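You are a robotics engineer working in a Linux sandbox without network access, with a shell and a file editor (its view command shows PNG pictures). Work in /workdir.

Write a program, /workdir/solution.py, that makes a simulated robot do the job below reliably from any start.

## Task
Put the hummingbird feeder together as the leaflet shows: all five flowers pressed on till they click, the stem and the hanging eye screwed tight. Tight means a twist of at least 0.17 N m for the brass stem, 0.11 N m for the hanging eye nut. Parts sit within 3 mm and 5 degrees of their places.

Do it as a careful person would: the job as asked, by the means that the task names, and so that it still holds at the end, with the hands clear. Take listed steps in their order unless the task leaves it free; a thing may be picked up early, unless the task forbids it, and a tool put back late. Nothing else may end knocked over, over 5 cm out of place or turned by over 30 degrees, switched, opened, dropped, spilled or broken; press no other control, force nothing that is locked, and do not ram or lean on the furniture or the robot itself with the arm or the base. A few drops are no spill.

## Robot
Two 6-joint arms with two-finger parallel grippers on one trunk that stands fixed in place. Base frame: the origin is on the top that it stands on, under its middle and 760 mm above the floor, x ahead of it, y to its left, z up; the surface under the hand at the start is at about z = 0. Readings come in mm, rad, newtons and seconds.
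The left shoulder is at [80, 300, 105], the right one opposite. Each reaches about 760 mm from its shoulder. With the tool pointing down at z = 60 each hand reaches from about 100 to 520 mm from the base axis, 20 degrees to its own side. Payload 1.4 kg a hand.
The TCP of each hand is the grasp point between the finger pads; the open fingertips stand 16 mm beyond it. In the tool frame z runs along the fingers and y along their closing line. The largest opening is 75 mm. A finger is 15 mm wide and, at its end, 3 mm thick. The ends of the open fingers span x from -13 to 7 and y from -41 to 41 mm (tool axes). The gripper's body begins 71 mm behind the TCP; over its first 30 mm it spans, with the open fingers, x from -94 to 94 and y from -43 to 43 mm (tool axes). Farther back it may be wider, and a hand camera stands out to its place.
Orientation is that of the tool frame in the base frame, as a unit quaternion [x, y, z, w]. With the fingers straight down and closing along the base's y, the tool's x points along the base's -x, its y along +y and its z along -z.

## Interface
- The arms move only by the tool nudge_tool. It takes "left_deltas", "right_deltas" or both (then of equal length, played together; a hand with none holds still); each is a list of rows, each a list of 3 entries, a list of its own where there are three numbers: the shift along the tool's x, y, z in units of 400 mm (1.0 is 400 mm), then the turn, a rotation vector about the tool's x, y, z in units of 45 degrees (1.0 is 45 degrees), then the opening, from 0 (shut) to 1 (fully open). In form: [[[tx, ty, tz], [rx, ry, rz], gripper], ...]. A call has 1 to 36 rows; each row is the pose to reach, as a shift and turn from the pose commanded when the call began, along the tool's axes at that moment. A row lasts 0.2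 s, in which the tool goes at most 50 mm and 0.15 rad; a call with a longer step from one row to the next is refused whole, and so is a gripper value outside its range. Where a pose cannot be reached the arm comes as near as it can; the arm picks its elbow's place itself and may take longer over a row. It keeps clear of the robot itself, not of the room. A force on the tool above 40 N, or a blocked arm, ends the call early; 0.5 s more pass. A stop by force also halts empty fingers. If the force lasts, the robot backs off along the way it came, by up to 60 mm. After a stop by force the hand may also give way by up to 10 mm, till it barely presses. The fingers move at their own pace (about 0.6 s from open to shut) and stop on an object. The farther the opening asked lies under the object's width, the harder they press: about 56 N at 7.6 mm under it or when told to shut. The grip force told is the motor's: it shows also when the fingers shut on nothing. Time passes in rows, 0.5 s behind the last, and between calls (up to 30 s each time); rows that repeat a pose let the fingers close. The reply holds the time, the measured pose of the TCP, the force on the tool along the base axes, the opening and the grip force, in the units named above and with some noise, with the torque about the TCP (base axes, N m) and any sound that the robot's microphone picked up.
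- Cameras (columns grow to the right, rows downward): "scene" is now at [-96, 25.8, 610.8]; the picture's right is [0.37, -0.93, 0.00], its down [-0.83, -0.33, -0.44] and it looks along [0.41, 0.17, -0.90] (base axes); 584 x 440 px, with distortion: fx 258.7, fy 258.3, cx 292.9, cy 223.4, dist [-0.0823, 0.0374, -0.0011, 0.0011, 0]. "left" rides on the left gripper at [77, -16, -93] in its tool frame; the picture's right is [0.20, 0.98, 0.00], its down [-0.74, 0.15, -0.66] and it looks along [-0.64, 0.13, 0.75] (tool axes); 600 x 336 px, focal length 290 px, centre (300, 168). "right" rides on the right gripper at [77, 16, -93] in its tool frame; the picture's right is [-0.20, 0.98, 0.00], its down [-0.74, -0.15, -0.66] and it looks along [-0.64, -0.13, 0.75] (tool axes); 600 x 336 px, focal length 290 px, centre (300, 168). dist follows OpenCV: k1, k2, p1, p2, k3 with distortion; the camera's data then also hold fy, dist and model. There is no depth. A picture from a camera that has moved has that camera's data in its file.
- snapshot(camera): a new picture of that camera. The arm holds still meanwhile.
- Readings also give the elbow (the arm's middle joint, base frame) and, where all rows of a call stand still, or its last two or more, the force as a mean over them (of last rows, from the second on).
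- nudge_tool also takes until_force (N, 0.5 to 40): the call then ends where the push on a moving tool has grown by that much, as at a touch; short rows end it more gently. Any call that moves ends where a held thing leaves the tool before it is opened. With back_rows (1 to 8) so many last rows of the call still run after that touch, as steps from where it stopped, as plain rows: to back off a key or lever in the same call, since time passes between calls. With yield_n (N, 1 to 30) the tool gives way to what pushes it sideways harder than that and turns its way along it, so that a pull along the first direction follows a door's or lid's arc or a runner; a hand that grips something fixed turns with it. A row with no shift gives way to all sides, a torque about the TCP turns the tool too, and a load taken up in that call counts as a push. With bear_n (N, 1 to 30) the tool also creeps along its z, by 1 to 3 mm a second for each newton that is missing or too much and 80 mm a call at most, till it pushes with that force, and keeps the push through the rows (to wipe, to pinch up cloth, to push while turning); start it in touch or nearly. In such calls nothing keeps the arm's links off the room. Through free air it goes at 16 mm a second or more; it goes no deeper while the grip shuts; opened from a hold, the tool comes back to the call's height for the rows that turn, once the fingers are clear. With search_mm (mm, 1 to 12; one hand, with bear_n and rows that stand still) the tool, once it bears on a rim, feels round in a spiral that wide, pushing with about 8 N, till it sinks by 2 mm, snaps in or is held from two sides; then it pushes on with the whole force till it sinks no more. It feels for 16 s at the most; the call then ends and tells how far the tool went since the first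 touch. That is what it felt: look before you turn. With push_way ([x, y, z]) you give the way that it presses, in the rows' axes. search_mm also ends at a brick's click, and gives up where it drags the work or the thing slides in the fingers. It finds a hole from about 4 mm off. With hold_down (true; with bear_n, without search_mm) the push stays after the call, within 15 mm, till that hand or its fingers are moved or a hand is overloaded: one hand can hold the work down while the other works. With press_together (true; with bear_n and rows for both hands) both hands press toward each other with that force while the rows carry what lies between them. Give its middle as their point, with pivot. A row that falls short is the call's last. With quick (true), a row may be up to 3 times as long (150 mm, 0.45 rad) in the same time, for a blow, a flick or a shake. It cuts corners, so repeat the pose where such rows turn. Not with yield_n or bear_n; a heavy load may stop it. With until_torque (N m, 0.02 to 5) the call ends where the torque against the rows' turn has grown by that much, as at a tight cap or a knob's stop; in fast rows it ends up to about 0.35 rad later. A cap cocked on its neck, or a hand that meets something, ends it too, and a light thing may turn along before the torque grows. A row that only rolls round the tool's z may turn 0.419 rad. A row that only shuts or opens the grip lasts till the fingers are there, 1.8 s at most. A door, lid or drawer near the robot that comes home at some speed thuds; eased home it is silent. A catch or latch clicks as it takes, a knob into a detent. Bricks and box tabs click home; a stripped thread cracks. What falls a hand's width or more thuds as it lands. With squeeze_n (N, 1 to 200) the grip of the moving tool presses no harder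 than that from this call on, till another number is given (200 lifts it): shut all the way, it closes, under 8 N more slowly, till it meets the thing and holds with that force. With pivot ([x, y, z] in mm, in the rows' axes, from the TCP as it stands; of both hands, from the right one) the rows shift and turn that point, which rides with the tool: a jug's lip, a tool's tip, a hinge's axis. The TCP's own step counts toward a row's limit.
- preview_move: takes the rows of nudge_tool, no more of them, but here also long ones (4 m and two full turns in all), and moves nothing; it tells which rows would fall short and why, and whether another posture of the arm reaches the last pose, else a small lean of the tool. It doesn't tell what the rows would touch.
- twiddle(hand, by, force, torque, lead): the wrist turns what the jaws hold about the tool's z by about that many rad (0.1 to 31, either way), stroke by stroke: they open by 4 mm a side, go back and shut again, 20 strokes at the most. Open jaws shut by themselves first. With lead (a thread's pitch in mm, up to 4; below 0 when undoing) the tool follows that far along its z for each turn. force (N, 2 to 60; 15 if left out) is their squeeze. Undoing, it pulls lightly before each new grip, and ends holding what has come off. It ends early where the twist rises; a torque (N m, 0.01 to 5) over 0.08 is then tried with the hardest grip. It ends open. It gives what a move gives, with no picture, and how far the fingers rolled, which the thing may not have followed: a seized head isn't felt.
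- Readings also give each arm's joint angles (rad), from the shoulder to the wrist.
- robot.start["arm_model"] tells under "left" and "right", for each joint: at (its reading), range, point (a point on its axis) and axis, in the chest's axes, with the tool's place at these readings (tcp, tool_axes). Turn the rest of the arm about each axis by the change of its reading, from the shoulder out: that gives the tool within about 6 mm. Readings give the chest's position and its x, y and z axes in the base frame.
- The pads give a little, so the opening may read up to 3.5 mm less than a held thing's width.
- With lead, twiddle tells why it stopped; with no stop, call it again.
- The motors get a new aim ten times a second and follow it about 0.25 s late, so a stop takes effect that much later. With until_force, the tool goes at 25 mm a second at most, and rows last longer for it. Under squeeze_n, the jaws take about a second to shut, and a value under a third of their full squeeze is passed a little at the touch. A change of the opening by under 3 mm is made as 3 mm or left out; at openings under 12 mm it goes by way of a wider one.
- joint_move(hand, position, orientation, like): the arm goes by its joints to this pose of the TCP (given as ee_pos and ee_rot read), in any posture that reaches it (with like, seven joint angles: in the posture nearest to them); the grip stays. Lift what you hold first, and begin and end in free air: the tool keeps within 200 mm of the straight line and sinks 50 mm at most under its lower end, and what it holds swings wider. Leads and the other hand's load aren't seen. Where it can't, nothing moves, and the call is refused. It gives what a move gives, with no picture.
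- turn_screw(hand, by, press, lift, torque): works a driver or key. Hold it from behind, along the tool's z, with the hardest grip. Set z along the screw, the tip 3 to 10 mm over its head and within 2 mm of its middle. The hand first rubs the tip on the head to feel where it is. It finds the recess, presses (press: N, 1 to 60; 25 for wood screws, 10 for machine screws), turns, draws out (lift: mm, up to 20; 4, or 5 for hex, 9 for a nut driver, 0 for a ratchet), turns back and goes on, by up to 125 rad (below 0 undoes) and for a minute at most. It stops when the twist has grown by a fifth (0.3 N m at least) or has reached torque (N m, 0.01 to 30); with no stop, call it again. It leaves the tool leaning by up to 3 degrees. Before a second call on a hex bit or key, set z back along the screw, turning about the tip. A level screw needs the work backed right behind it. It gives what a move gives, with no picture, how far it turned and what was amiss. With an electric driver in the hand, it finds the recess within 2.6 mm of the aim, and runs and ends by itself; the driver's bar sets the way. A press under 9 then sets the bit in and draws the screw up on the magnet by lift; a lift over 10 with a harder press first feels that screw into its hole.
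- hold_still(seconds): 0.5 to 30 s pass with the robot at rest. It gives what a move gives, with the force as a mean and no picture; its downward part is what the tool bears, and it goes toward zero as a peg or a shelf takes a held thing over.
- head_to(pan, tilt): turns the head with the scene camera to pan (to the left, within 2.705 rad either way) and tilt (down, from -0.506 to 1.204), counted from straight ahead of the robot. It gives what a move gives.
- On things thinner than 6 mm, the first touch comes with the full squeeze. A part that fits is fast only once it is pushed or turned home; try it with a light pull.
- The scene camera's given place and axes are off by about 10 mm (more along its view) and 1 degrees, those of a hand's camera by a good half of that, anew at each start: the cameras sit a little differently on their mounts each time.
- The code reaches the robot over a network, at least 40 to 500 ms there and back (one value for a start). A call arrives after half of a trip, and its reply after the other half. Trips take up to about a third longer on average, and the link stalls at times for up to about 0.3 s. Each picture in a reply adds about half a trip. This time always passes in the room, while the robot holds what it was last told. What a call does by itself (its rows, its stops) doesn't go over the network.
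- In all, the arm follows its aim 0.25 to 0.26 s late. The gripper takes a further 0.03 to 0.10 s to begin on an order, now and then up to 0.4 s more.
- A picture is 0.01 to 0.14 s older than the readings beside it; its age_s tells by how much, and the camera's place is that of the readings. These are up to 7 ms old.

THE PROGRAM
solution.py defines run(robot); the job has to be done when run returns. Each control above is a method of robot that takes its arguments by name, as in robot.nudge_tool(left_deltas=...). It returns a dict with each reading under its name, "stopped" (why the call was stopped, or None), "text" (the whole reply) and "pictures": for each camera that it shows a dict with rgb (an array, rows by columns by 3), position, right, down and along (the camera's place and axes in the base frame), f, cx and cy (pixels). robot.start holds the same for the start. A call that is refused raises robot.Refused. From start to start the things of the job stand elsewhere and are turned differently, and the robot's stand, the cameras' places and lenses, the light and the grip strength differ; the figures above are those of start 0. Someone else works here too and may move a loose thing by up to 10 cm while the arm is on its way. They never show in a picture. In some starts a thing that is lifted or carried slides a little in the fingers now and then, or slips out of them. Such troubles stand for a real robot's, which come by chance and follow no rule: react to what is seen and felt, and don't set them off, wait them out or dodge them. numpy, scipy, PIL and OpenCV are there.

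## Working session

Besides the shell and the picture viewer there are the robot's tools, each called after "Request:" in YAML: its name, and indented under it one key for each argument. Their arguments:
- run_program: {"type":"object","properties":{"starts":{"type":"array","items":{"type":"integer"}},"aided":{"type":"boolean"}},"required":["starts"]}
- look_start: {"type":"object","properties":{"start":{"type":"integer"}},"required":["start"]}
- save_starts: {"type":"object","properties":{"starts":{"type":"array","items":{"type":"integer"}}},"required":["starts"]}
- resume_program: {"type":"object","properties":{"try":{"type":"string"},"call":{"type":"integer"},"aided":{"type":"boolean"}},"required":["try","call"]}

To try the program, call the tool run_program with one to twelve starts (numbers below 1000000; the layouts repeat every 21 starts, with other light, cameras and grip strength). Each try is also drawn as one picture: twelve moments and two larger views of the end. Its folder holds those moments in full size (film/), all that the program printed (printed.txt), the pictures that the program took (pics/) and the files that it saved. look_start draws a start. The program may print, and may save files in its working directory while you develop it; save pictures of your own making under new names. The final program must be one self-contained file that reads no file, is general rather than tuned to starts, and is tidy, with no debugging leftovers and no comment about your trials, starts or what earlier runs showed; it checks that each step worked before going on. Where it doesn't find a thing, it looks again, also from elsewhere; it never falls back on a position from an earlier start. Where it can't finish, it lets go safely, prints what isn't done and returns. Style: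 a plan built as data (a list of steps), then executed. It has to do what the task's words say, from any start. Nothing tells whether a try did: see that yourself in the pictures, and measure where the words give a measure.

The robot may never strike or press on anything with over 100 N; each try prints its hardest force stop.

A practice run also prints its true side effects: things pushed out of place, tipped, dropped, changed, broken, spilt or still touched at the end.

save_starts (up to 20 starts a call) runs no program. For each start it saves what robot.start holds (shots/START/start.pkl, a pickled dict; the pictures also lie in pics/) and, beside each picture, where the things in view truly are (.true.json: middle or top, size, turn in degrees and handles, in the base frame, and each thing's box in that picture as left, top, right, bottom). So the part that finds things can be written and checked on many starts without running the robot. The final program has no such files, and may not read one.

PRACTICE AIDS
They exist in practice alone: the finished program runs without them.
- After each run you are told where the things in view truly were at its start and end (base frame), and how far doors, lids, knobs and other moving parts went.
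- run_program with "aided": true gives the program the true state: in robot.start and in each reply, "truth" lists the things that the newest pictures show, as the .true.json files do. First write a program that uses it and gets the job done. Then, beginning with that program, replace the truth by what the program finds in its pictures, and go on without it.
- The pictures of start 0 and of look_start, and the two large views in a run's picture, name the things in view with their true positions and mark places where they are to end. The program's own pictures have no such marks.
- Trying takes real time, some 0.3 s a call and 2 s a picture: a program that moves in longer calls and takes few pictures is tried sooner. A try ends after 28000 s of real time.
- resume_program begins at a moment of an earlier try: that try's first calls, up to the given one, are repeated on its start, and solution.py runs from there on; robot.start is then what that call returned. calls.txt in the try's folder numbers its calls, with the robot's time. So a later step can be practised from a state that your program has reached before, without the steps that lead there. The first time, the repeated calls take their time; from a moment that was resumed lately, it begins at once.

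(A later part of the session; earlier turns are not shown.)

View /workdir/view/ov0.png

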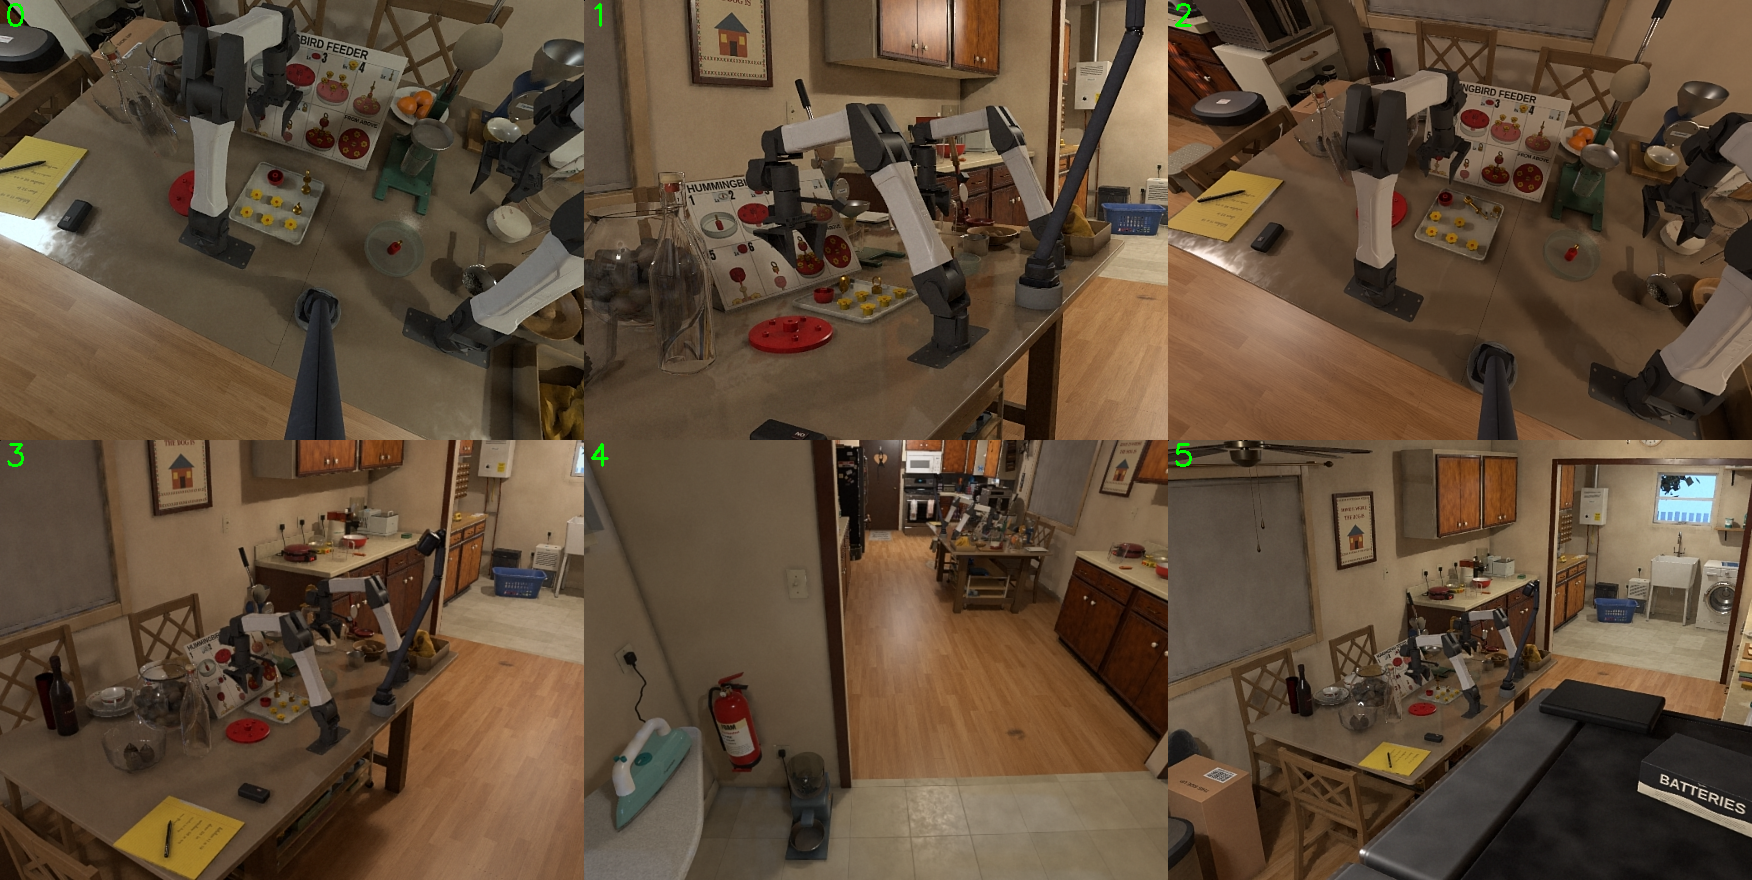

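View /workdir/view/ov1.png

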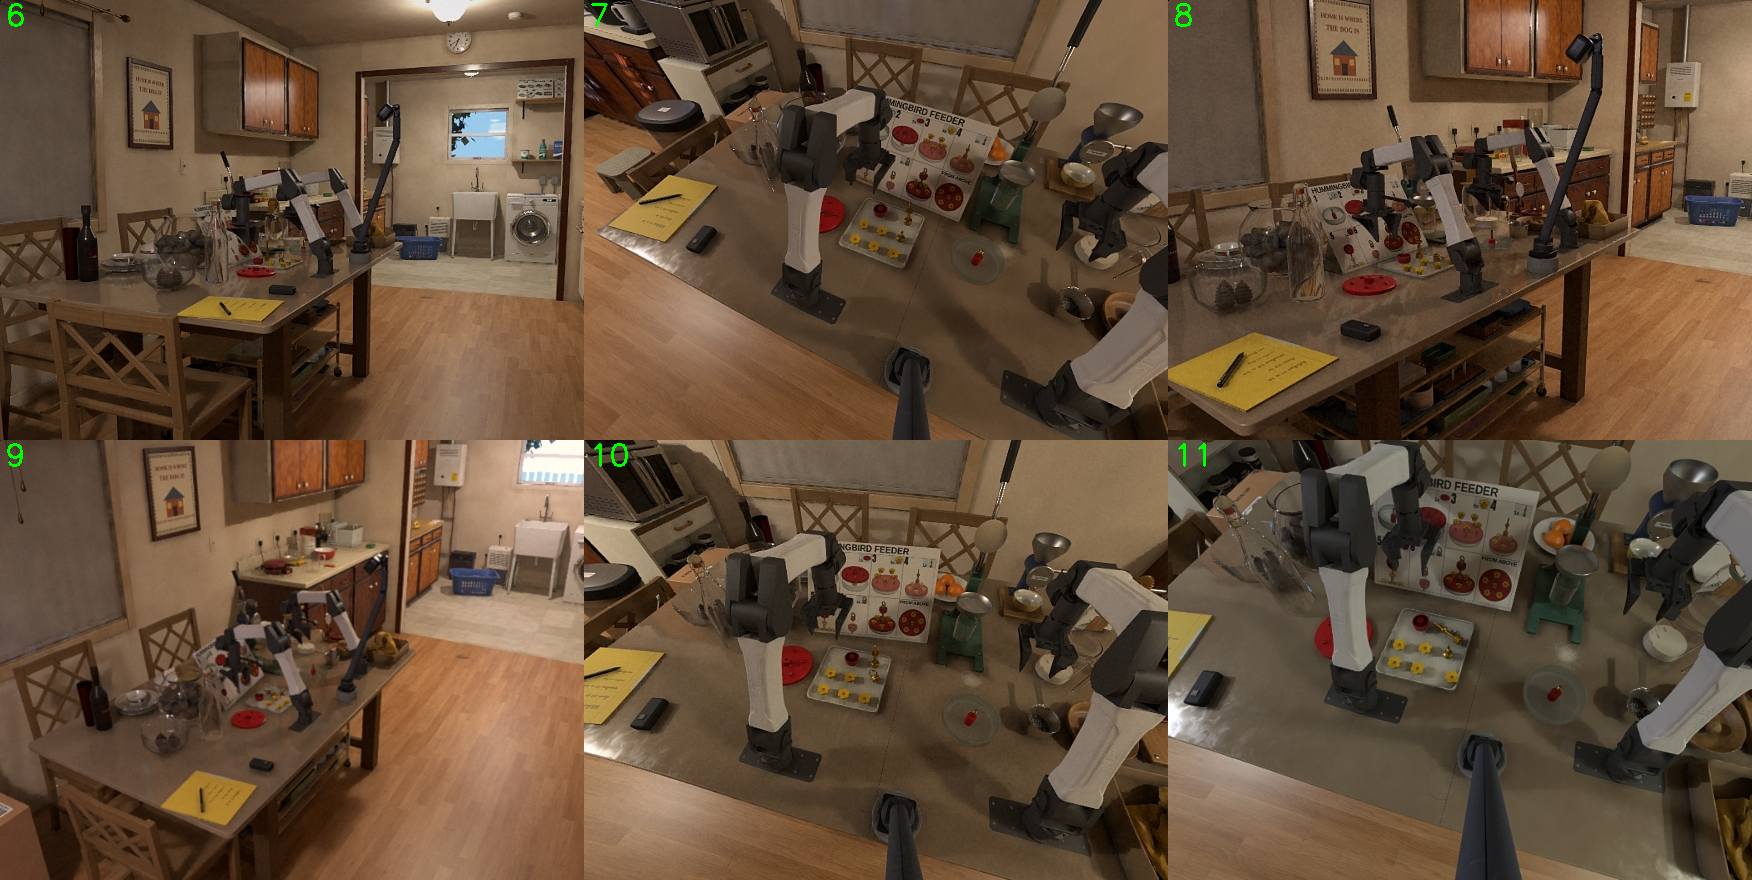

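```bash
cd /workdir; cat > solution.py <<'E'
import os, sys, numpy as np, pickle
from scipy.spatial.transform import Rotation as Rot
DOWN=np.array([[-1.,0,0],[0,1,0],[0,0,-1]])
def run(robot):
    print(os.getcwd(), os.listdir('.'), os.path.exists('/workdir/tools'), sys.version, os.cpu_count())
    print([a for a in dir(robot) if not a.startswith('_')])
    st={'r':robot.start}
    def pose(h):
        r=st['r']; return np.array(r[h+'_ee_pos']), Rot.from_quat(r[h+'_ee_rot']).as_matrix()
    def go(h,p,R,g=1.0):
        p0,R0=pose(h)
        d=R0.T@(np.array(p,float)-p0); w=Rot.from_matrix(R0.T@R).as_rotvec()
        n=int(max(2,np.ceil(np.linalg.norm(d)/30),np.ceil(np.linalg.norm(w)/0.12)))
        rows=[[list(d*(i+1)/n/400),list(w*(i+1)/n/(np.pi/4)),g] for i in range(n)]
        r=robot.nudge_tool(**{h+'_deltas':rows}); st['r']=r
        print('go',p,'->',r[h+'_ee_pos'],r['stopped'],list(r['pictures'].keys()))
        return r
    def Ry(a): return Rot.from_euler('y',a,degrees=True).as_matrix()
    def Rz(a): return Rot.from_euler('z',a,degrees=True).as_matrix()
    r=go('left',[330,290,200],DOWN)
    print(r['text'])
    go('left',[330,220,220],Ry(-20)@DOWN)
    print(robot.snapshot(camera='left')['text'])
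    go('left',[400,290,230],Ry(-20)@DOWN); robot.snapshot(camera='left')
    go('left',[400,150,230],Ry(-20)@DOWN); robot.snapshot(camera='left')
    go('left',[400,130,130],Ry(-20)@DOWN); robot.snapshot(camera='left')
    go('left',[400,290,130],Ry(-20)@DOWN); robot.snapshot(camera='left')
    go('left',[300,200,200],Ry(35)@DOWN); robot.snapshot(camera='left')
    go('left',[300,400,200],Ry(35)@DOWN); robot.snapshot(camera='left')
    go('left',[300,-80,200],Ry(35)@DOWN); robot.snapshot(camera='left')
E
```

```text
(no output)
```

Request:
run_program:
  starts: [7]
  aided: true

```text
start 7: the program ran to its end; ended at 13 s after 17 calls; force stops 0; side effects: none; picture: runs/004_start7/film.png
truly, at the start (base frame, mm): feeder basin middle [344.0, -86.0, 35.0], turned -89.0 degrees; feeder cover middle [321.0, 417.0, 15.0], turned -97.0 degrees; ant moat cup middle [400.0, 237.0, 18.0], turned -90.0 degrees; yellow flower port middle [268.0, 262.0, 13.0], turned 0.0 degrees; yellow flower port middle [268.0, 201.0, 13.0], turned 0.0 degrees; yellow flower port middle [268.0, 140.0, 13.0], turned 0.0 degrees; yellow flower port middle [328.0, 262.0, 13.0], turned 0.0 degrees; yellow flower port middle [328.0, 201.0, 13.0], turned 0.0 degrees; brass stem middle [400.0, 142.0, 53.0], turned 0.0 degrees; hanging eye nut middle [330.0, 140.0, 24.0], turned 0.0 degrees; cup of rice middle [340.0, -330.0, 26.0], turned 0.0 degrees; tray of feeder parts middle [340.0, 202.0, 8.0], turned -90.0 degrees; cream jug middle [500.0, -420.0, 73.0], turned -160.0 degrees; hummingbird feeder leaflet middle [589.0, 190.0, 133.0], turned -97.0 degrees; walnut middle [298.0, -459.0, 23.0], turned -150.0 degrees; walnut middle [334.0, -480.0, 23.0],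 turned 90.0 degrees
truly, at the end (base frame, mm): feeder basin middle [344.0, -86.0, 35.0], turned -89.0 degrees; feeder cover middle [321.0, 417.0, 15.0], turned -97.0 degrees; ant moat cup middle [400.0, 237.0, 18.0], turned -90.0 degrees; yellow flower port middle [268.0, 262.0, 13.0], turned 0.0 degrees; yellow flower port middle [268.0, 201.0, 13.0], turned 0.0 degrees; yellow flower port middle [268.0, 140.0, 13.0], turned 0.0 degrees; yellow flower port middle [328.0, 262.0, 13.0], turned 0.0 degrees; yellow flower port middle [328.0, 201.0, 13.0], turned 0.0 degrees; brass stem middle [400.0, 142.0, 53.0], turned 0.0 degrees; hanging eye nut middle [330.0, 140.0, 24.0], turned 0.0 degrees; cup of rice middle [340.0, -330.0, 26.0], turned 0.0 degrees; tray of feeder parts middle [340.0, 202.0, 8.0], turned -90.0 degrees; cream jug middle [500.0, -420.0, 73.0], turned -160.0 degrees; walnut middle [298.0, -459.0, 23.0], turned -150.0 degrees; walnut middle [334.0, -480.0, 23.0], turned 90.0 degrees; nut bowl middle [310.0, -480.0, 21.0], turned 0.0 degrees
/workdir/runs/004_start7 ['.link', 'solution.py', 'printed.txt', 'pics'] True 3.13.15 (main, Aug  5 2026, 12:25:43) [GCC 15.3.0] 2
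['Refused', 'start']
go [330, 290, 200] -> [353.8, 292.8, 166.9] None []
time: 1.2
left_ee_pos: [353.8, 292.8, 166.9]
left_ee_rot: [-0.001, 1.0, -0.003, -0.004]
left_ft_force: [3.8, 0.3, -0.7]
left_moment: [-0.04, -0.11, 0.01]
left_opening: 74.9
left_grip_force: 0.0
left_joint angles: [0.017, 0.278, 0.0, 1.344, 1.529, 1.566, 0.019]
left_elbow: [152.0, 298.1, 359.1]
left hand out of reach, approached as far as the arm can: row 3 (row 3: joint 4 at its end (1 is at the shoulder); short by 10.0 mm and 0.0 rad)
right_ee_pos: [397.1, -295.2, 119.5]
right_ee_rot: [-0.005, 1.0, 0.004, -0.016]
right_ft_force: [0.4, -0.2, 0.5]
right_moment: [-0.02, -0.01, -0.01]
right_opening: 74.9
right_grip_force: 0.0
right_joint angles: [0.01, 0.459, 0.0, 1.286, 1.428, 1.562, 0.0]
right_elbow: [197.1, -299.1, 341.8]
left joints allow a turn about the tool's z of: [2.094, -2.094]
chest position: [-0.1, 0.1, 105.0]
chest axes: [[1.0, 0.0, 0.0], [0.0, 1.0, 0.0], [0.0, 0.0, 1.0]]
head pan, tilt: [0.412, 0.911]
go [330, 220, 220] -> [327.2, 218.0, 221.9] None []
taken
go [400, 290, 230] -> [398.2, 288.4, 231.0] None []
go [400, 150, 230] -> [401.1, 154.5, 231.6] None []
go [400, 130, 130] -> [401.4, 129.6, 129.7] None []
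go [400, 290, 130] -> [398.3, 287.9, 127.1] None []
go [300, 200, 200] -> [356.1, 256.0, 159.2] None []
go [300, 400, 200] -> [356.4, 256.3, 159.1] None []
go [300, -80, 200] -> [355.8, 252.9, 159.3] None []
```

```bash
cd /workdir; ls -R runs/004_start7 | head -60; cat runs/004_start7/calls.txt | cut -c1-200; cat > tools/mont.py <<'E'
import sys, cv2, numpy as np
# usage: mont.py out cols scale rot files...
out,cols,scale,rot=sys.argv[1],int(sys.argv[2]),float(sys.argv[3]),int(sys.argv[4])
ims=[]
for f in sys.argv[5:]:
    im=cv2.imread(f)
    if rot: im=im[::-1,::-1].copy()
    im=cv2.resize(im,None,fx=scale,fy=scale,interpolation=cv2.INTER_CUBIC)
    cv2.putText(im,f.split('/')[-1][:-4],(3,14),0,0.5,(0,255,0),1)
    ims.append(im)
h=max(i.shape[0] for i in ims); w=max(i.shape[1] for i in ims)
ims=[cv2.copyMakeBorder(i,0,h-i.shape[0],0,w-i.shape[1],0) for i in ims]
while len(ims)%cols: ims.append(np.zeros_like(ims[0]))
cv2.imwrite(out,np.vstack([np.hstack(ims[i:i+cols]) for i in range(0,len(ims),cols)]))
E
python3 tools/mont.py view/a.png 2 1.5 1 $(ls runs/004_start7/pics/*left.png | sed -n 2,7p)
```

```text
runs/004_start7:
calls.txt
film
film.png
pics
printed.txt
solution.py

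runs/004_start7/film:
00_0s.png
01_0s.png
02_6s.png
03_6s.png
04_6s.png
05_6s.png
06_12s.png
07_12s.png
08_12s.png
09_12s.png
10_13s.png
11_13s.png

runs/004_start7/pics:
000_left.json
000_left.png
000_right.json
000_right.png
000_scene.json
000_scene.png
003_left.json
003_left.png
005_left.json
005_left.png
008_left.json
008_left.png
010_left.json
010_left.png
012_left.json
012_left.png
014_left.json
014_left.png
017_left.json
017_left.png
019_left.json
019_left.png
1 1.2 s nudge_tool
2 2.5 s nudge_tool
3 2.7 s snapshot
4 4.1 s nudge_tool
5 4.1 s snapshot
6 5.8 s nudge_tool
7 5.8 s snapshot
8 7.2 s nudge_tool
9 7.3 s snapshot
10 9.1 s nudge_tool
11 9.2 s snapshot
12 10.6 s nudge_tool
13 10.7 s snapshot
14 11.5 s nudge_tool
15 11.6 s snapshot
16 12.4 s nudge_tool
17 12.4 s snapshot
```

View /workdir/view/a.png

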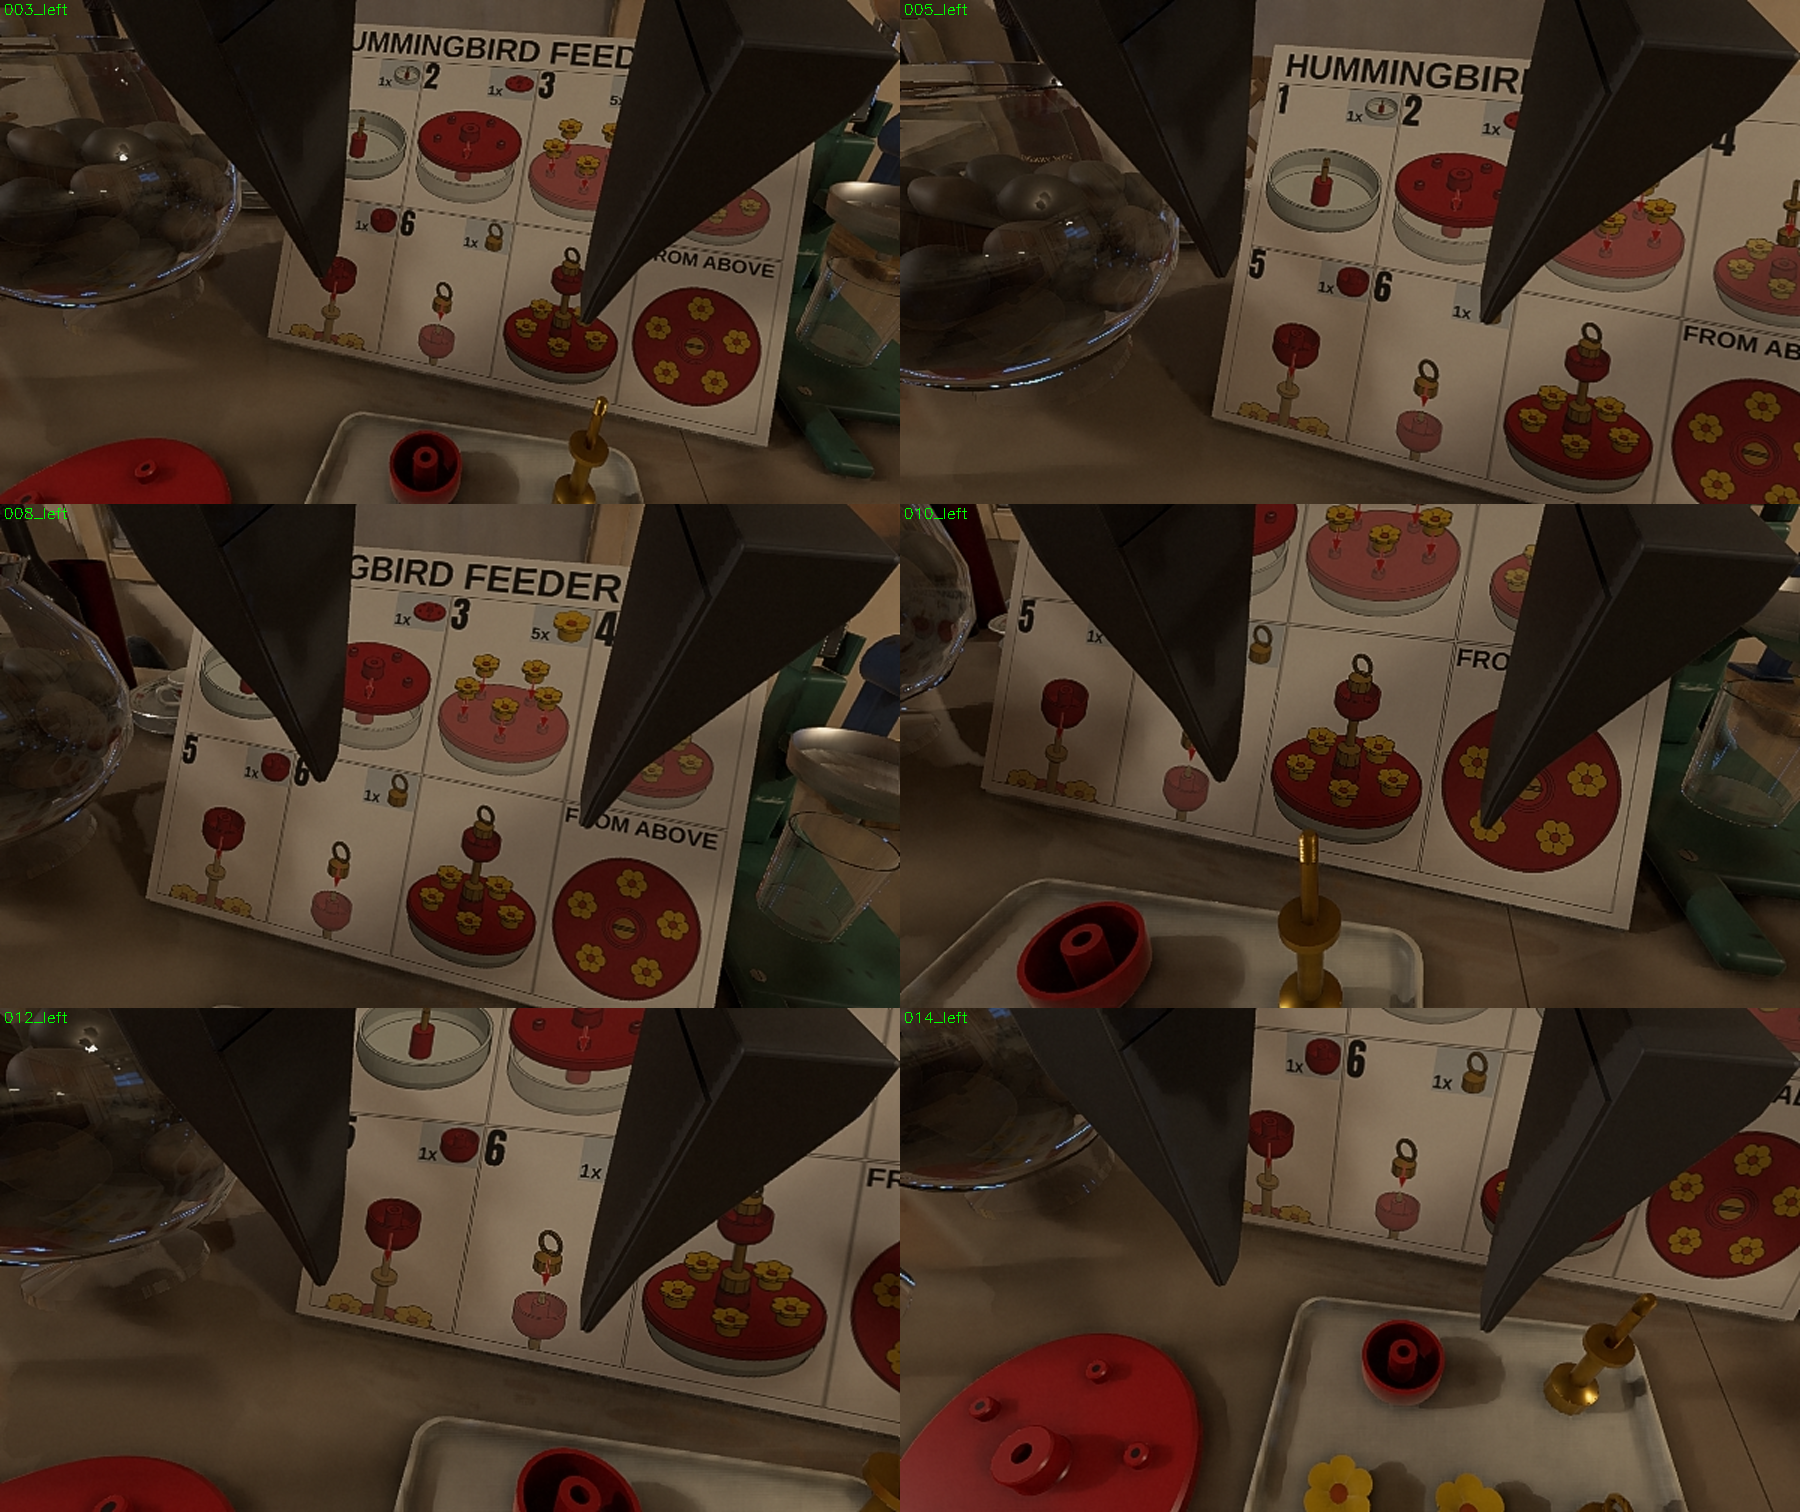

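View /workdir/runs/004_start7/film.png

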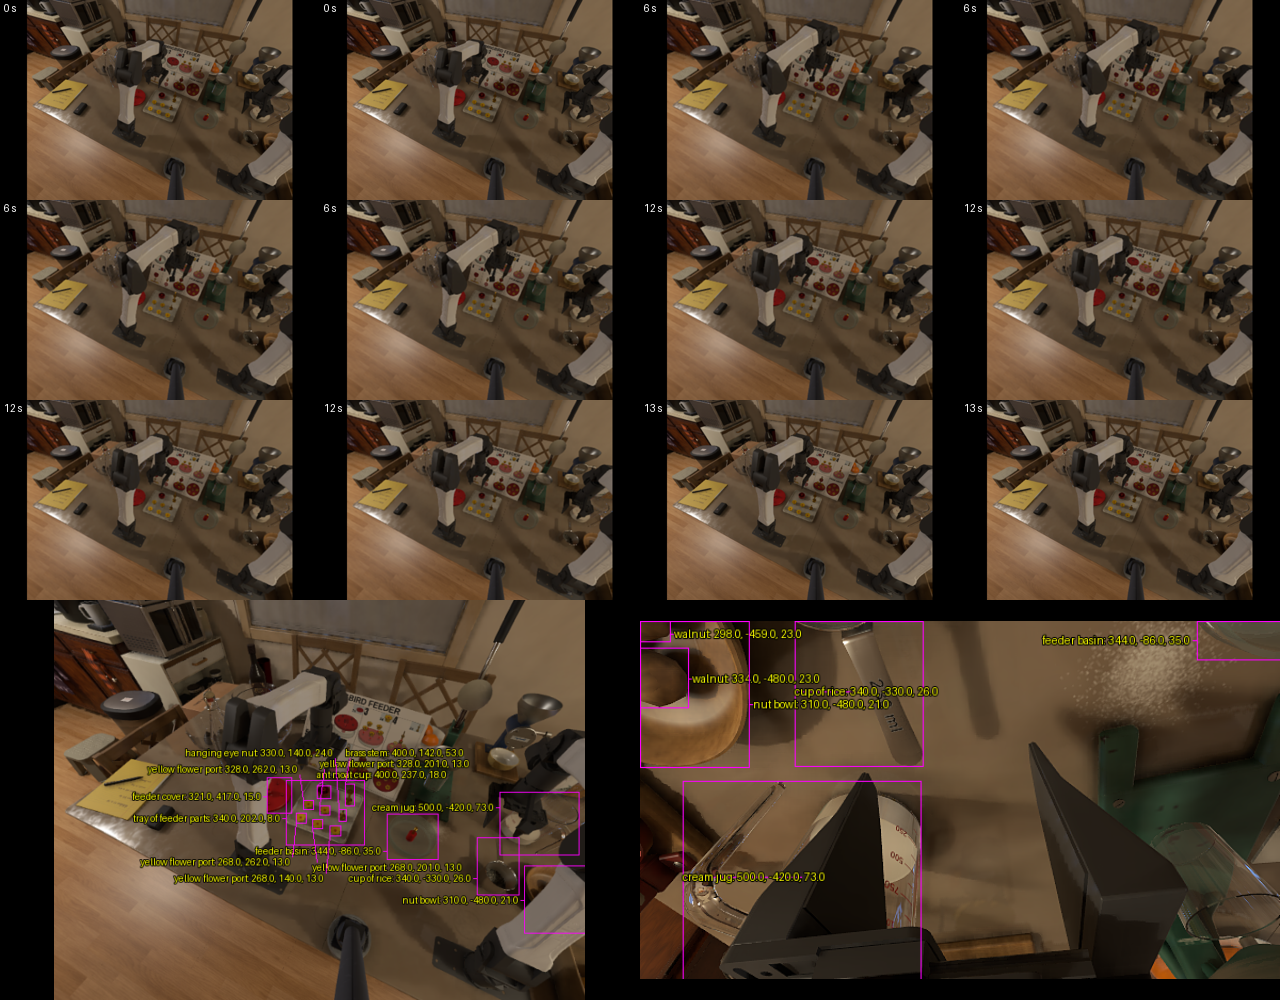

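```bash
cd /workdir; python3 -c "
import cv2
print(cv2.imread('runs/004_start7/film/05_6s.png').shape, cv2.imread('runs/004_start7/film.png').shape)"; cat runs/004_start7/pics/003_left.json
```

```text
(400, 640, 3) (1000, 1280, 3)
{"position": [222.2, 203.3, 281.9], "right": [-0.1819, 0.9811, -0.0664], "down": [0.4728, 0.1465, 0.8689], "along": [0.8622, 0.1267, -0.4905], "f": 290.2, "cx": 300.0, "cy": 168.0, "age_s": 0.043}
```

```bash
cd /workdir; cat > tools/kin.py <<'E'
import numpy as np, pickle
from scipy.spatial.transform import Rotation as Rot
from scipy.optimize import least_squares
DOWN=np.array([[-1.,0,0],[0,1,0],[0,0,-1]])
IDX=[0,1,3,4,5,6]
class Kin:
    def __init__(s,start,h):
        m=start['arm_model'][h]
        s.at=np.array(m['at'])[IDX]; s.rng=np.array(m['range'])[IDX]
        c=np.array([0,0,105.])
        s.pt=np.array(m['point'])[IDX]+c; s.ax=np.array(m['axis'])[IDX]; s.ax/=np.linalg.norm(s.ax,axis=1)[:,None]
        s.tcp=np.array(m['tcp'])+c; s.R=Rot.from_matrix(np.array(m['tool_axes']).T).as_matrix()
    def fk(s,q,full=False):
        R=np.eye(3); t=np.zeros(3); P=[];A=[]
        for i in range(6):
            P.append(R@s.pt[i]+t); A.append(R@s.ax[i])
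            Ri=Rot.from_rotvec(s.ax[i]*(q[i]-s.at[i])).as_matrix()
            t=t+R@(s.pt[i]-Ri@s.pt[i]); R=R@Ri
        if full: return R@s.tcp+t,R@s.R,np.array(P),np.array(A)
        return R@s.tcp+t,R@s.R
    def ik(s,p,R,q0=None):
        q=s.at.copy() if q0 is None else np.array(q0,float)
        for it in range(60):
            pp,RR,P,A=s.fk(q,True)
            e=np.r_[p-pp,200*Rot.from_matrix(R@RR.T).as_rotvec()]
            if np.abs(e).max()<0.01: break
            J=np.vstack([np.cross(A,pp-P).T,200*A.T])
            dq=np.linalg.solve(J.T@J+25*np.eye(6),J.T@e)
            q=q+dq*min(1,0.4/np.abs(dq).max())
        return q,np.abs(e).max(),np.minimum(q-s.rng[:,0],s.rng[:,1]-q).min()
def Rx(a): return Rot.from_euler('x',a,degrees=True).as_matrix()
def Ry(a): return Rot.from_euler('y',a,degrees=True).as_matrix()
def Rz(a): return Rot.from_euler('z',a,degrees=True).as_matrix()
if __name__=='__main__':
    d=pickle.load(open('/workdir/shots/0/start.pkl','rb'))
    k=Kin(d,'left')
    print(k.fk(np.array([0.017, 0.278, 1.344, 1.529, 1.566, 0.019])))
    print(k.fk(np.array([0,0,np.pi/2,0,np.pi/2,0]),True))
    for tilt in (0,-15,-30,-45,15):
      print('tilt',tilt)
      for r in range(80,660,40):
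        zs=[z for z in range(0,460,10) if (lambda o:o[1]<0.1 and o[2]>0)(k.ik(np.array([60+r,300,z]),Ry(tilt)@DOWN))]
        print('  r',r,(min(zs),max(zs)) if zs else None,end='')
      print()
E
python3 tools/kin.py
```

```text
(array([353.91809996, 293.32937665, 166.46843766]), array([[-0.99995338, -0.00208915, -0.00942736],
       [-0.00204464,  0.99998673, -0.00472936],
       [ 0.00943711, -0.00470986, -0.99994438]]))
(array([565.25295889, 299.9732124 , 385.0389921 ]), array([[ 6.10968833e-05,  2.26648770e-05,  9.99999998e-01],
       [ 2.51082678e-05,  9.99999999e-01, -2.26664111e-05],
       [-9.99999998e-01,  2.51096526e-05,  6.10963142e-05]]), array([[ 60.        , 300.        ,  64.1       ],
       [ 80.00099776, 300.00940714, 105.        ],
       [ 79.94586332, 299.97744185, 368.98093859],
       [325.0162112 , 300.01861489, 429.01645219],
       [398.99830357, 300.02210436, 468.49885328],
       [434.33163156, 300.05395598, 428.95527075]]), array([[ 0.00000000e+00,  0.00000000e+00, -1.00000000e+00],
       [-6.93349388e-05,  9.99999998e-01,  0.00000000e+00],
       [-6.93349388e-05,  9.99999998e-01,  2.42634320e-19],
       [-6.93349388e-05,  9.99999998e-01, -4.37685979e-20],
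       [-8.63557625e-05, -1.04605715e-06,  9.99999996e-01],
       [-9.99999998e-01,  1.90366899e-05, -5.97165187e-05]]))
tilt 0
  r 80 (0, 130)  r 120 (0, 150)  r 160 (0, 170)  r 200 (0, 170)  r 240 (0, 170)  r 280 (0, 170)  r 320 (0, 160)  r 360 (0, 140)  r 400 (0, 110)  r 440 (0, 60)  r 480 None  r 520 None  r 560 None  r 600 None  r 640 None
tilt -15
  r 80 (0, 160)  r 120 (0, 190)  r 160 (0, 210)  r 200 (0, 230)  r 240 (0, 230)  r 280 (0, 230)  r 320 (0, 230)  r 360 (0, 220)  r 400 (0, 200)  r 440 (0, 170)  r 480 (0, 120)  r 520 (0, 50)  r 560 None  r 600 None  r 640 None
tilt -30
  r 80 (0, 200)  r 120 (0, 240)  r 160 (0, 270)  r 200 (0, 290)  r 240 (0, 300)  r 280 (0, 300)  r 320 (0, 300)  r 360 (0, 290)  r 400 (0, 280)  r 440 (0, 260)  r 480 (0, 220)  r 520 (0, 170)  r 560 (0, 110)  r 600 (0, 10)  r 640 None
tilt -45
  r 80 (90, 260)  r 120 (30, 310)  r 160 (0, 340)  r 200 (0, 360)  r 240 (0, 370)  r 280 (0, 370)  r 320 (0, 370)  r 360 (0, 370)  r 400 (0, 350)  r 440 (0, 330)  r 480 (0, 300)  r 520 (0, 270)  r 560 (0, 220)  r 600 (0, 170)  r 640 (0, 90)
tilt 15
  r 80 (0, 110)  r 120 (0, 120)  r 160 (0, 130)  r 200 (0, 130)  r 240 (0, 120)  r 280 (0, 100)  r 320 (0, 80)  r 360 (0, 50)  r 400 None  r 440 None  r 480 None  r 520 None  r 560 None  r 600 None  r 640 None
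```

```bash
cd /workdir; df -h . | tail -1; cat > tools/dev.py <<'E'
import numpy as np, pickle, time, copy
from scipy.spatial.transform import Rotation as Rot
from kin import Kin, DOWN, Rx, Ry, Rz
class Dev:
    def __init__(s,robot):
        s.robot=robot; s.r=robot.start; s.log=[]; s.rec('start',{},robot.start)
        s.cmd={h:s.pose(h) for h in('left','right')}; s.g={h:s.r[h+'_opening']/75 for h in('left','right')}
        s.g={h:min(1,v) for h,v in s.g.items()}
        s.kin={h:Kin(robot.start,h) for h in('left','right')} if 'arm_model' in robot.start else None
    def rec(s,name,kw,r,tag=None):
        s.log.append(dict(name=name,kw=kw,r=r,tag=tag,cmd=copy.deepcopy(getattr(s,'cmd',None))))
    def save(s): pickle.dump(s.log,open('log.pkl','wb'))
    def call(s,name,tag=None,**kw):
        r=getattr(s.robot,name)(**kw)
        if 'left_ee_pos' in r: s.r=r
        s.rec(name,kw,r,tag); return r
    def pose(s,h): return np.array(s.r[h+'_ee_pos']), Rot.from_quat(s.r[h+'_ee_rot']).as_matrix()
    def rows(s,h,poses,g=None):
        p0,R0=s.cmd[h]; g=s.g[h] if g is None else g
        return [[[float(v) for v in R0.T@(p-p0)/400],[float(v) for v in Rot.from_matrix(R0.T@R).as_rotvec()/(np.pi/4)],float(g)] for p,R in poses]
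    def go(s,h,p,R=None,g=None,step=25,hold=1,tag=None,rstep=0.1,**kw):
        p0,R0=s.cmd[h]; p=np.array(p,float); R=R0 if R is None else R
        w=Rot.from_matrix(R0.T@R).as_rotvec()
        n=int(min(36-hold,max(1,np.ceil(np.linalg.norm(p-p0)/step),np.ceil(np.linalg.norm(w)/rstep))))
        poses=[(p0+(p-p0)*(i+1)/n,R0@Rot.from_rotvec(w*(i+1)/n).as_matrix()) for i in range(n)]+[(p,R)]*hold
        rows=s.rows(h,poses,g)
        if g is not None: s.g[h]=g
        s.cmd[h]=(p,R)
        r=s.call('nudge_tool',tag=tag,**{h+'_deltas':rows},**kw)
        if r['stopped'] or 'out of reach' in r['text']:
            s.cmd[h]=s.pose(h); print('STOP',tag,r['stopped'],s.extra(r))
        return r
    def extra(s,r):
        keys=('time:','left_','right_','chest','head pan','left joints allow','right joints allow','truth')
        return ' | '.join(l for l in r['text'].split('\n') if not l.startswith(keys))[:600]
    def snap(s,cam,tag=None): return s.call('snapshot',tag=tag,camera=cam)
    def look(s,h,target,dist,az,tilt,roll=0,tag=None,off=0):
        """camera axis at target; tool azimuth az, tilt"""
        R=Rz(az)@Ry(-tilt)@DOWN@Rz(roll); sg=-1 if h=='left' else 1
        c=np.array([77,16*sg,-93.]); a=np.array([-0.64,-0.13*sg,0.75]); dn=np.array([-0.74,-0.15*sg,-0.66]); a=a-off*dn; a/=np.linalg.norm(a)
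        p=np.array(target,float)-R@(c+dist*a)
        q,e,m=s.kin[h].ik(p,R)
        if e>0.1 or m<0: print('unreachable',tag,p.round(),round(e,1),round(m,3)); return None
        s.go(h,p,R,tag=tag); return s.snap(h,tag)
E
cat > solution.py <<'E'
import sys; sys.path.insert(0,'/workdir/tools')
from dev import *
def run(robot):
    d=Dev(robot)
    try: main(d)
    finally: d.save()
def main(d):
    L='left'
    d.go(L,[300,290,130],DOWN)
    for ax in range(3):
        p0=d.cmd[L][0].copy(); e=np.eye(3)[ax]
        for k in list(range(1,9))+list(range(7,-9,-1))+list(range(-7,1)):
            d.go(L,p0+e*k*1.5,hold=0,tag=f'fr{ax}')
    r=d.call('joint_move',hand=L,position=[300,290,130],orientation=[0,1,0,0],tag='jm'); print(r['left_ee_pos'],r['left_ee_rot'],d.extra(r)); 
    d.cmd[L]=(np.array([300,290,130.]),DOWN)
    cover=[321,417,15]
    for az,tilt,dist in((20,0,230),(50,0,230),(-10,0,230),(20,0,190),(20,20,230),(70,10,200)):
        d.look(L,cover,dist,az,tilt,tag='cover',off=0.15)
    d.go(L,[300,300,140],DOWN)
    for az,tilt,dist in((-20,0,250),(-50,0,250),(10,0,250),(-20,-10,250),(-20,20,280)):
        d.look(L,[340,202,10],dist,az,tilt,tag='tray',off=0.15)
    d.go(L,[260,300,140],DOWN)
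    R='right'
    d.go(R,[300,-290,140],DOWN)
    for az,tilt,dist in((40,0,240),(70,0,240),(40,20,220),(40,35,220),(90,20,220),(10,20,240)):
        d.look(R,[344,-86,30],dist,az,tilt,tag='basin',off=0.15)
E
```

```text
/dev/vda        252G  1.4G   80G   2% /
```

Request:
run_program:
  starts: [7]
  aided: true

```text
start 7: the program ran to its end; ended at 123 s after 135 calls; force stops 0; side effects: none; picture: runs/005_start7/film.png
truly, at the start (base frame, mm): feeder basin middle [344.0, -86.0, 35.0], turned -89.0 degrees; feeder cover middle [321.0, 417.0, 15.0], turned -97.0 degrees; ant moat cup middle [400.0, 237.0, 18.0], turned -90.0 degrees; yellow flower port middle [268.0, 262.0, 13.0], turned 0.0 degrees; yellow flower port middle [268.0, 201.0, 13.0], turned 0.0 degrees; yellow flower port middle [268.0, 140.0, 13.0], turned 0.0 degrees; yellow flower port middle [328.0, 262.0, 13.0], turned 0.0 degrees; yellow flower port middle [328.0, 201.0, 13.0], turned 0.0 degrees; brass stem middle [400.0, 142.0, 53.0], turned 0.0 degrees; hanging eye nut middle [330.0, 140.0, 24.0], turned 0.0 degrees; cup of rice middle [340.0, -330.0, 26.0], turned 0.0 degrees; tray of feeder parts middle [340.0, 202.0, 8.0], turned -90.0 degrees; cream jug middle [500.0, -420.0, 73.0], turned -160.0 degrees; hummingbird feeder leaflet middle [589.0, 190.0, 133.0], turned -97.0 degrees; walnut middle [298.0, -459.0, 23.0], turned -150.0 degrees; walnut middle [334.0, -480.0, 23.0], turned 90.0 degrees
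truly, at the end (base frame, mm): feeder basin middle [344.0, -86.0, 35.0], turned -89.0 degrees; feeder cover middle [321.0, 417.0, 15.0], turned -97.0 degrees; ant moat cup middle [400.0, 237.0, 18.0], turned -90.0 degrees; yellow flower port middle [268.0, 262.0, 13.0], turned 0.0 degrees; yellow flower port middle [268.0, 201.0, 13.0], turned 0.0 degrees; yellow flower port middle [268.0, 140.0, 13.0], turned 0.0 degrees; yellow flower port middle [328.0, 262.0, 13.0], turned 0.0 degrees; yellow flower port middle [328.0, 201.0, 13.0], turned 0.0 degrees; brass stem middle [400.0, 142.0, 53.0], turned 0.0 degrees; hanging eye nut middle [330.0, 140.0, 24.0], turned 0.0 degrees; tray of feeder parts middle [340.0, 202.0, 8.0], turned -90.0 degrees; cup of rice middle [340.0, -330.0, 26.0], turned 0.0 degrees; glass water bottle middle [385.0, 615.0, 153.0], turned 20.0 degrees; juice glass middle [592.0, -120.0, 54.0], turned -90.0 degrees; hummingbird feeder leaflet middle [589.0, 190.0, 133.0], turned -97.0 degrees; wire bail middle [385.0, 615.0, 299.0], turned to 0.0 degrees (shut 0.0, open 115.0)
truly, parts that move: wire bail turns from 0 (shut) to 115 (open) degrees: 0 at the start, 0 to 0 on the way, 0 at the end
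[298.5, 288.7, 127.3] [-0.002, 1.0, 0.0, -0.002]
```

```bash
cd /workdir; cat > /tmp/a.py <<'E'
import pickle,numpy as np
np.set_printoptions(suppress=True,linewidth=200)
L=pickle.load(open('runs/005_start7/log.pkl','rb'))
for ax in range(3):
    print('axis',ax)
    rows=[e for e in L if e['tag']==f'fr{ax}']
    c=np.array([e['cmd']['left'][0] for e in rows]); m=np.array([e['r']['left_ee_pos'] for e in rows])
    print(' cmd',(c[:,ax]-[300,290,130][ax]).round(1))
    for k in range(3): print(' m',k,(m[:,k]-[300,290,130][k]).round(1))
    print(' f',np.array([e['r']['left_ft_force'][ax] for e in rows]))
s=[e for e in L if e['name']=='snapshot'][0]['r']
print(s.keys()); print(s['truth'].keys() if isinstance(s['truth'],dict) else s['truth'][:2]); print(L[3]['r'].keys())
E
python3 /tmp/a.py; ls runs/005_start7/pics/*.png | wc -l;  python3 tools/mont.py view/a.png 3 1.0 1 $(ls runs/005_start7/pics/*.png | grep -v 000_)
```

```text
axis 0
 cmd [  1.5   3.    4.5   6.    7.5   9.   10.5  12.   10.5   9.    7.5   6.    4.5   3.    1.5   0.   -1.5  -3.   -4.5  -6.   -7.5  -9.  -10.5 -12.  -10.5  -9.   -7.5  -6.   -4.5  -3.   -1.5   0. ]
 m 0 [ 2.5  2.6  2.6  2.7  3.9  6.9  8.3  9.   8.9  8.9  8.9  8.2  7.2  5.   3.3  1.7  0.9 -1.6 -2.  -4.  -5.4 -7.8 -9.5 -9.7 -9.7 -9.7 -9.7 -9.5 -8.7 -6.1 -5.1 -3.9]
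 m 1 [ 0.5  0.4  0.4  0.5  0.   0.2  0.6  0.1 -0.1  0.  -0.1  0.6 -0.1  0.2  0.4  0.3  0.5  0.3  0.4  0.6  0.6  0.5  0.6  0.5  0.4  0.4  0.3  0.5  0.6  0.4  0.6  0.3]
 m 2 [-0.5 -0.5 -0.5 -0.7 -1.4 -0.7 -0.3 -1.2 -1.1 -1.1 -1.1 -0.7 -0.9 -0.3 -0.2 -0.5 -0.5 -1.  -0.6 -0.7 -0.6 -0.5 -0.9 -0.4 -0.5 -0.5 -0.4 -0.5 -1.2 -0.8 -0.3 -1.4]
 f [ 1.3 -2.1 -2.5 -3.5 -4.2 -4.  -5.9 -4.2 -0.8  0.   1.   4.8  3.2  3.5  5.1  4.8  5.8  5.8  4.2  5.5  2.8  4.2  1.4  3.5  2.7  1.8 -2.3 -3.3 -3.4 -3.7 -3.3 -5.7]
axis 1
 cmd [  1.5   3.    4.5   6.    7.5   9.   10.5  12.   10.5   9.    7.5   6.    4.5   3.    1.5   0.   -1.5  -3.   -4.5  -6.   -7.5  -9.  -10.5 -12.  -10.5  -9.   -7.5  -6.   -4.5  -3.   -1.5   0. ]
 m 0 [-3.5 -3.3 -2.9 -2.7 -2.4 -2.4 -2.3 -2.5 -2.5 -2.4 -2.2 -2.2 -2.2 -1.8 -2.2 -2.  -2.2 -2.2 -2.5 -2.4 -2.5 -2.7 -2.6 -2.3 -2.3 -1.9 -1.8 -2.  -1.7 -1.6 -1.6 -1.4]
 m 1 [  1.3   1.7   2.5   3.5   5.4   6.3   8.5   9.3   9.2   8.4   7.5   6.7   5.4   4.    3.3   1.5  -0.3  -1.7  -3.9  -5.4  -7.5  -8.5  -9.6 -11.2 -11.1 -10.1  -9.8  -8.6  -7.1  -5.4  -4.2  -2.5]
 m 2 [-0.5 -0.3 -0.3 -0.4 -0.4 -0.5 -0.4 -0.4 -0.4 -0.3 -0.6 -0.4 -0.8 -0.8 -0.7 -1.  -1.  -0.9 -0.8 -0.7 -0.5 -0.7 -0.9 -0.3 -0.3 -0.6 -0.6 -0.5 -0.3 -0.5 -0.5 -0.4]
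 f [-0.9 -1.8 -1.9 -0.6 -0.7 -1.9 -0.9 -1.5 -0.8  0.5  0.7  1.3  0.1  0.2  2.1  1.9  1.   2.   0.1  0.9  0.9  2.4  1.8  0.8  0.1 -0.1 -0.7 -1.4 -0.8 -1.7 -1.5 -0.9]
axis 2
 cmd [  1.5   3.    4.5   6.    7.5   9.   10.5  12.   10.5   9.    7.5   6.    4.5   3.    1.5   0.   -1.5  -3.   -4.5  -6.   -7.5  -9.  -10.5 -12.  -10.5  -9.   -7.5  -6.   -4.5  -3.   -1.5   0. ]
 m 0 [-1.8 -1.6 -1.5 -1.4 -1.4 -1.1 -0.7 -0.9 -0.6 -0.5 -0.5  0.3  0.1  0.2  0.  -0.1 -0.2  0.  -0.3  0.1 -0.3 -0.1  0.3  0.6  0.5  0.4  0.  -0.5 -1.1 -1.6 -1.8 -1.4]
 m 1 [-2.3 -2.4 -2.2 -2.1 -2.2 -2.3 -2.3 -1.8 -1.8 -1.8 -1.8 -2.1 -2.1 -1.8 -1.8 -2.  -1.8 -1.8 -2.  -1.7 -2.1 -1.8 -1.6 -1.9 -1.9 -1.9 -1.4 -2.1 -1.6 -1.5 -1.6 -1.6]
 m 2 [-0.2  0.2  1.8  3.7  5.2  7.2  8.6 10.1  9.9  9.9  9.9  9.5  7.3  5.1  3.9  2.3  1.1 -0.4 -2.4 -3.9 -5.8 -6.  -7.9 -8.7 -8.6 -8.6 -8.3 -8.  -7.4 -5.9 -4.8 -3.3]
 f [-2.6 -2.1 -2.3 -2.3 -2.4 -2.8 -3.3 -2.4  0.3  0.   1.   1.6  3.8  2.3  1.2  3.8  1.4  1.8  1.7  2.8  2.   1.7  1.5  2.   1.4  1.6 -0.5 -1.9 -2.1 -3.4 -2.4 -2. ]
dict_keys(['stopped', 'text', 'taken', 'truth', 'pictures'])
[{'name': 'feeder basin', 'centre': [344.0, -86.0, 35.0], 'size': [148.0, 148.0, 69.0], 'yaw': -89.0, 'tilt': 0, 'foot_top_z': [0.0, 69.0]}, {'name': 'feeder cover', 'centre': [321.0, 417.0, 15.0], 'size': [158.0, 158.0, 30.0], 'yaw': -97.0, 'tilt': 0, 'foot_top_z': [0.0, 30.0]}]
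dict_keys(['stopped', 'text', 'time', 'left_ee_pos', 'left_ee_rot', 'left_ft_force', 'left_moment', 'left_opening', 'left_grip_force', 'left_joint angles', 'left_elbow', 'right_ee_pos', 'right_ee_rot', 'right_ft_force', 'right_moment', 'right_opening', 'right_grip_force', 'right_joint angles', 'right_elbow', "left joints allow a turn about the tool's z of", 'chest position', 'chest axes', 'head pan, tilt', 'truth', 'pictures'])
20
```

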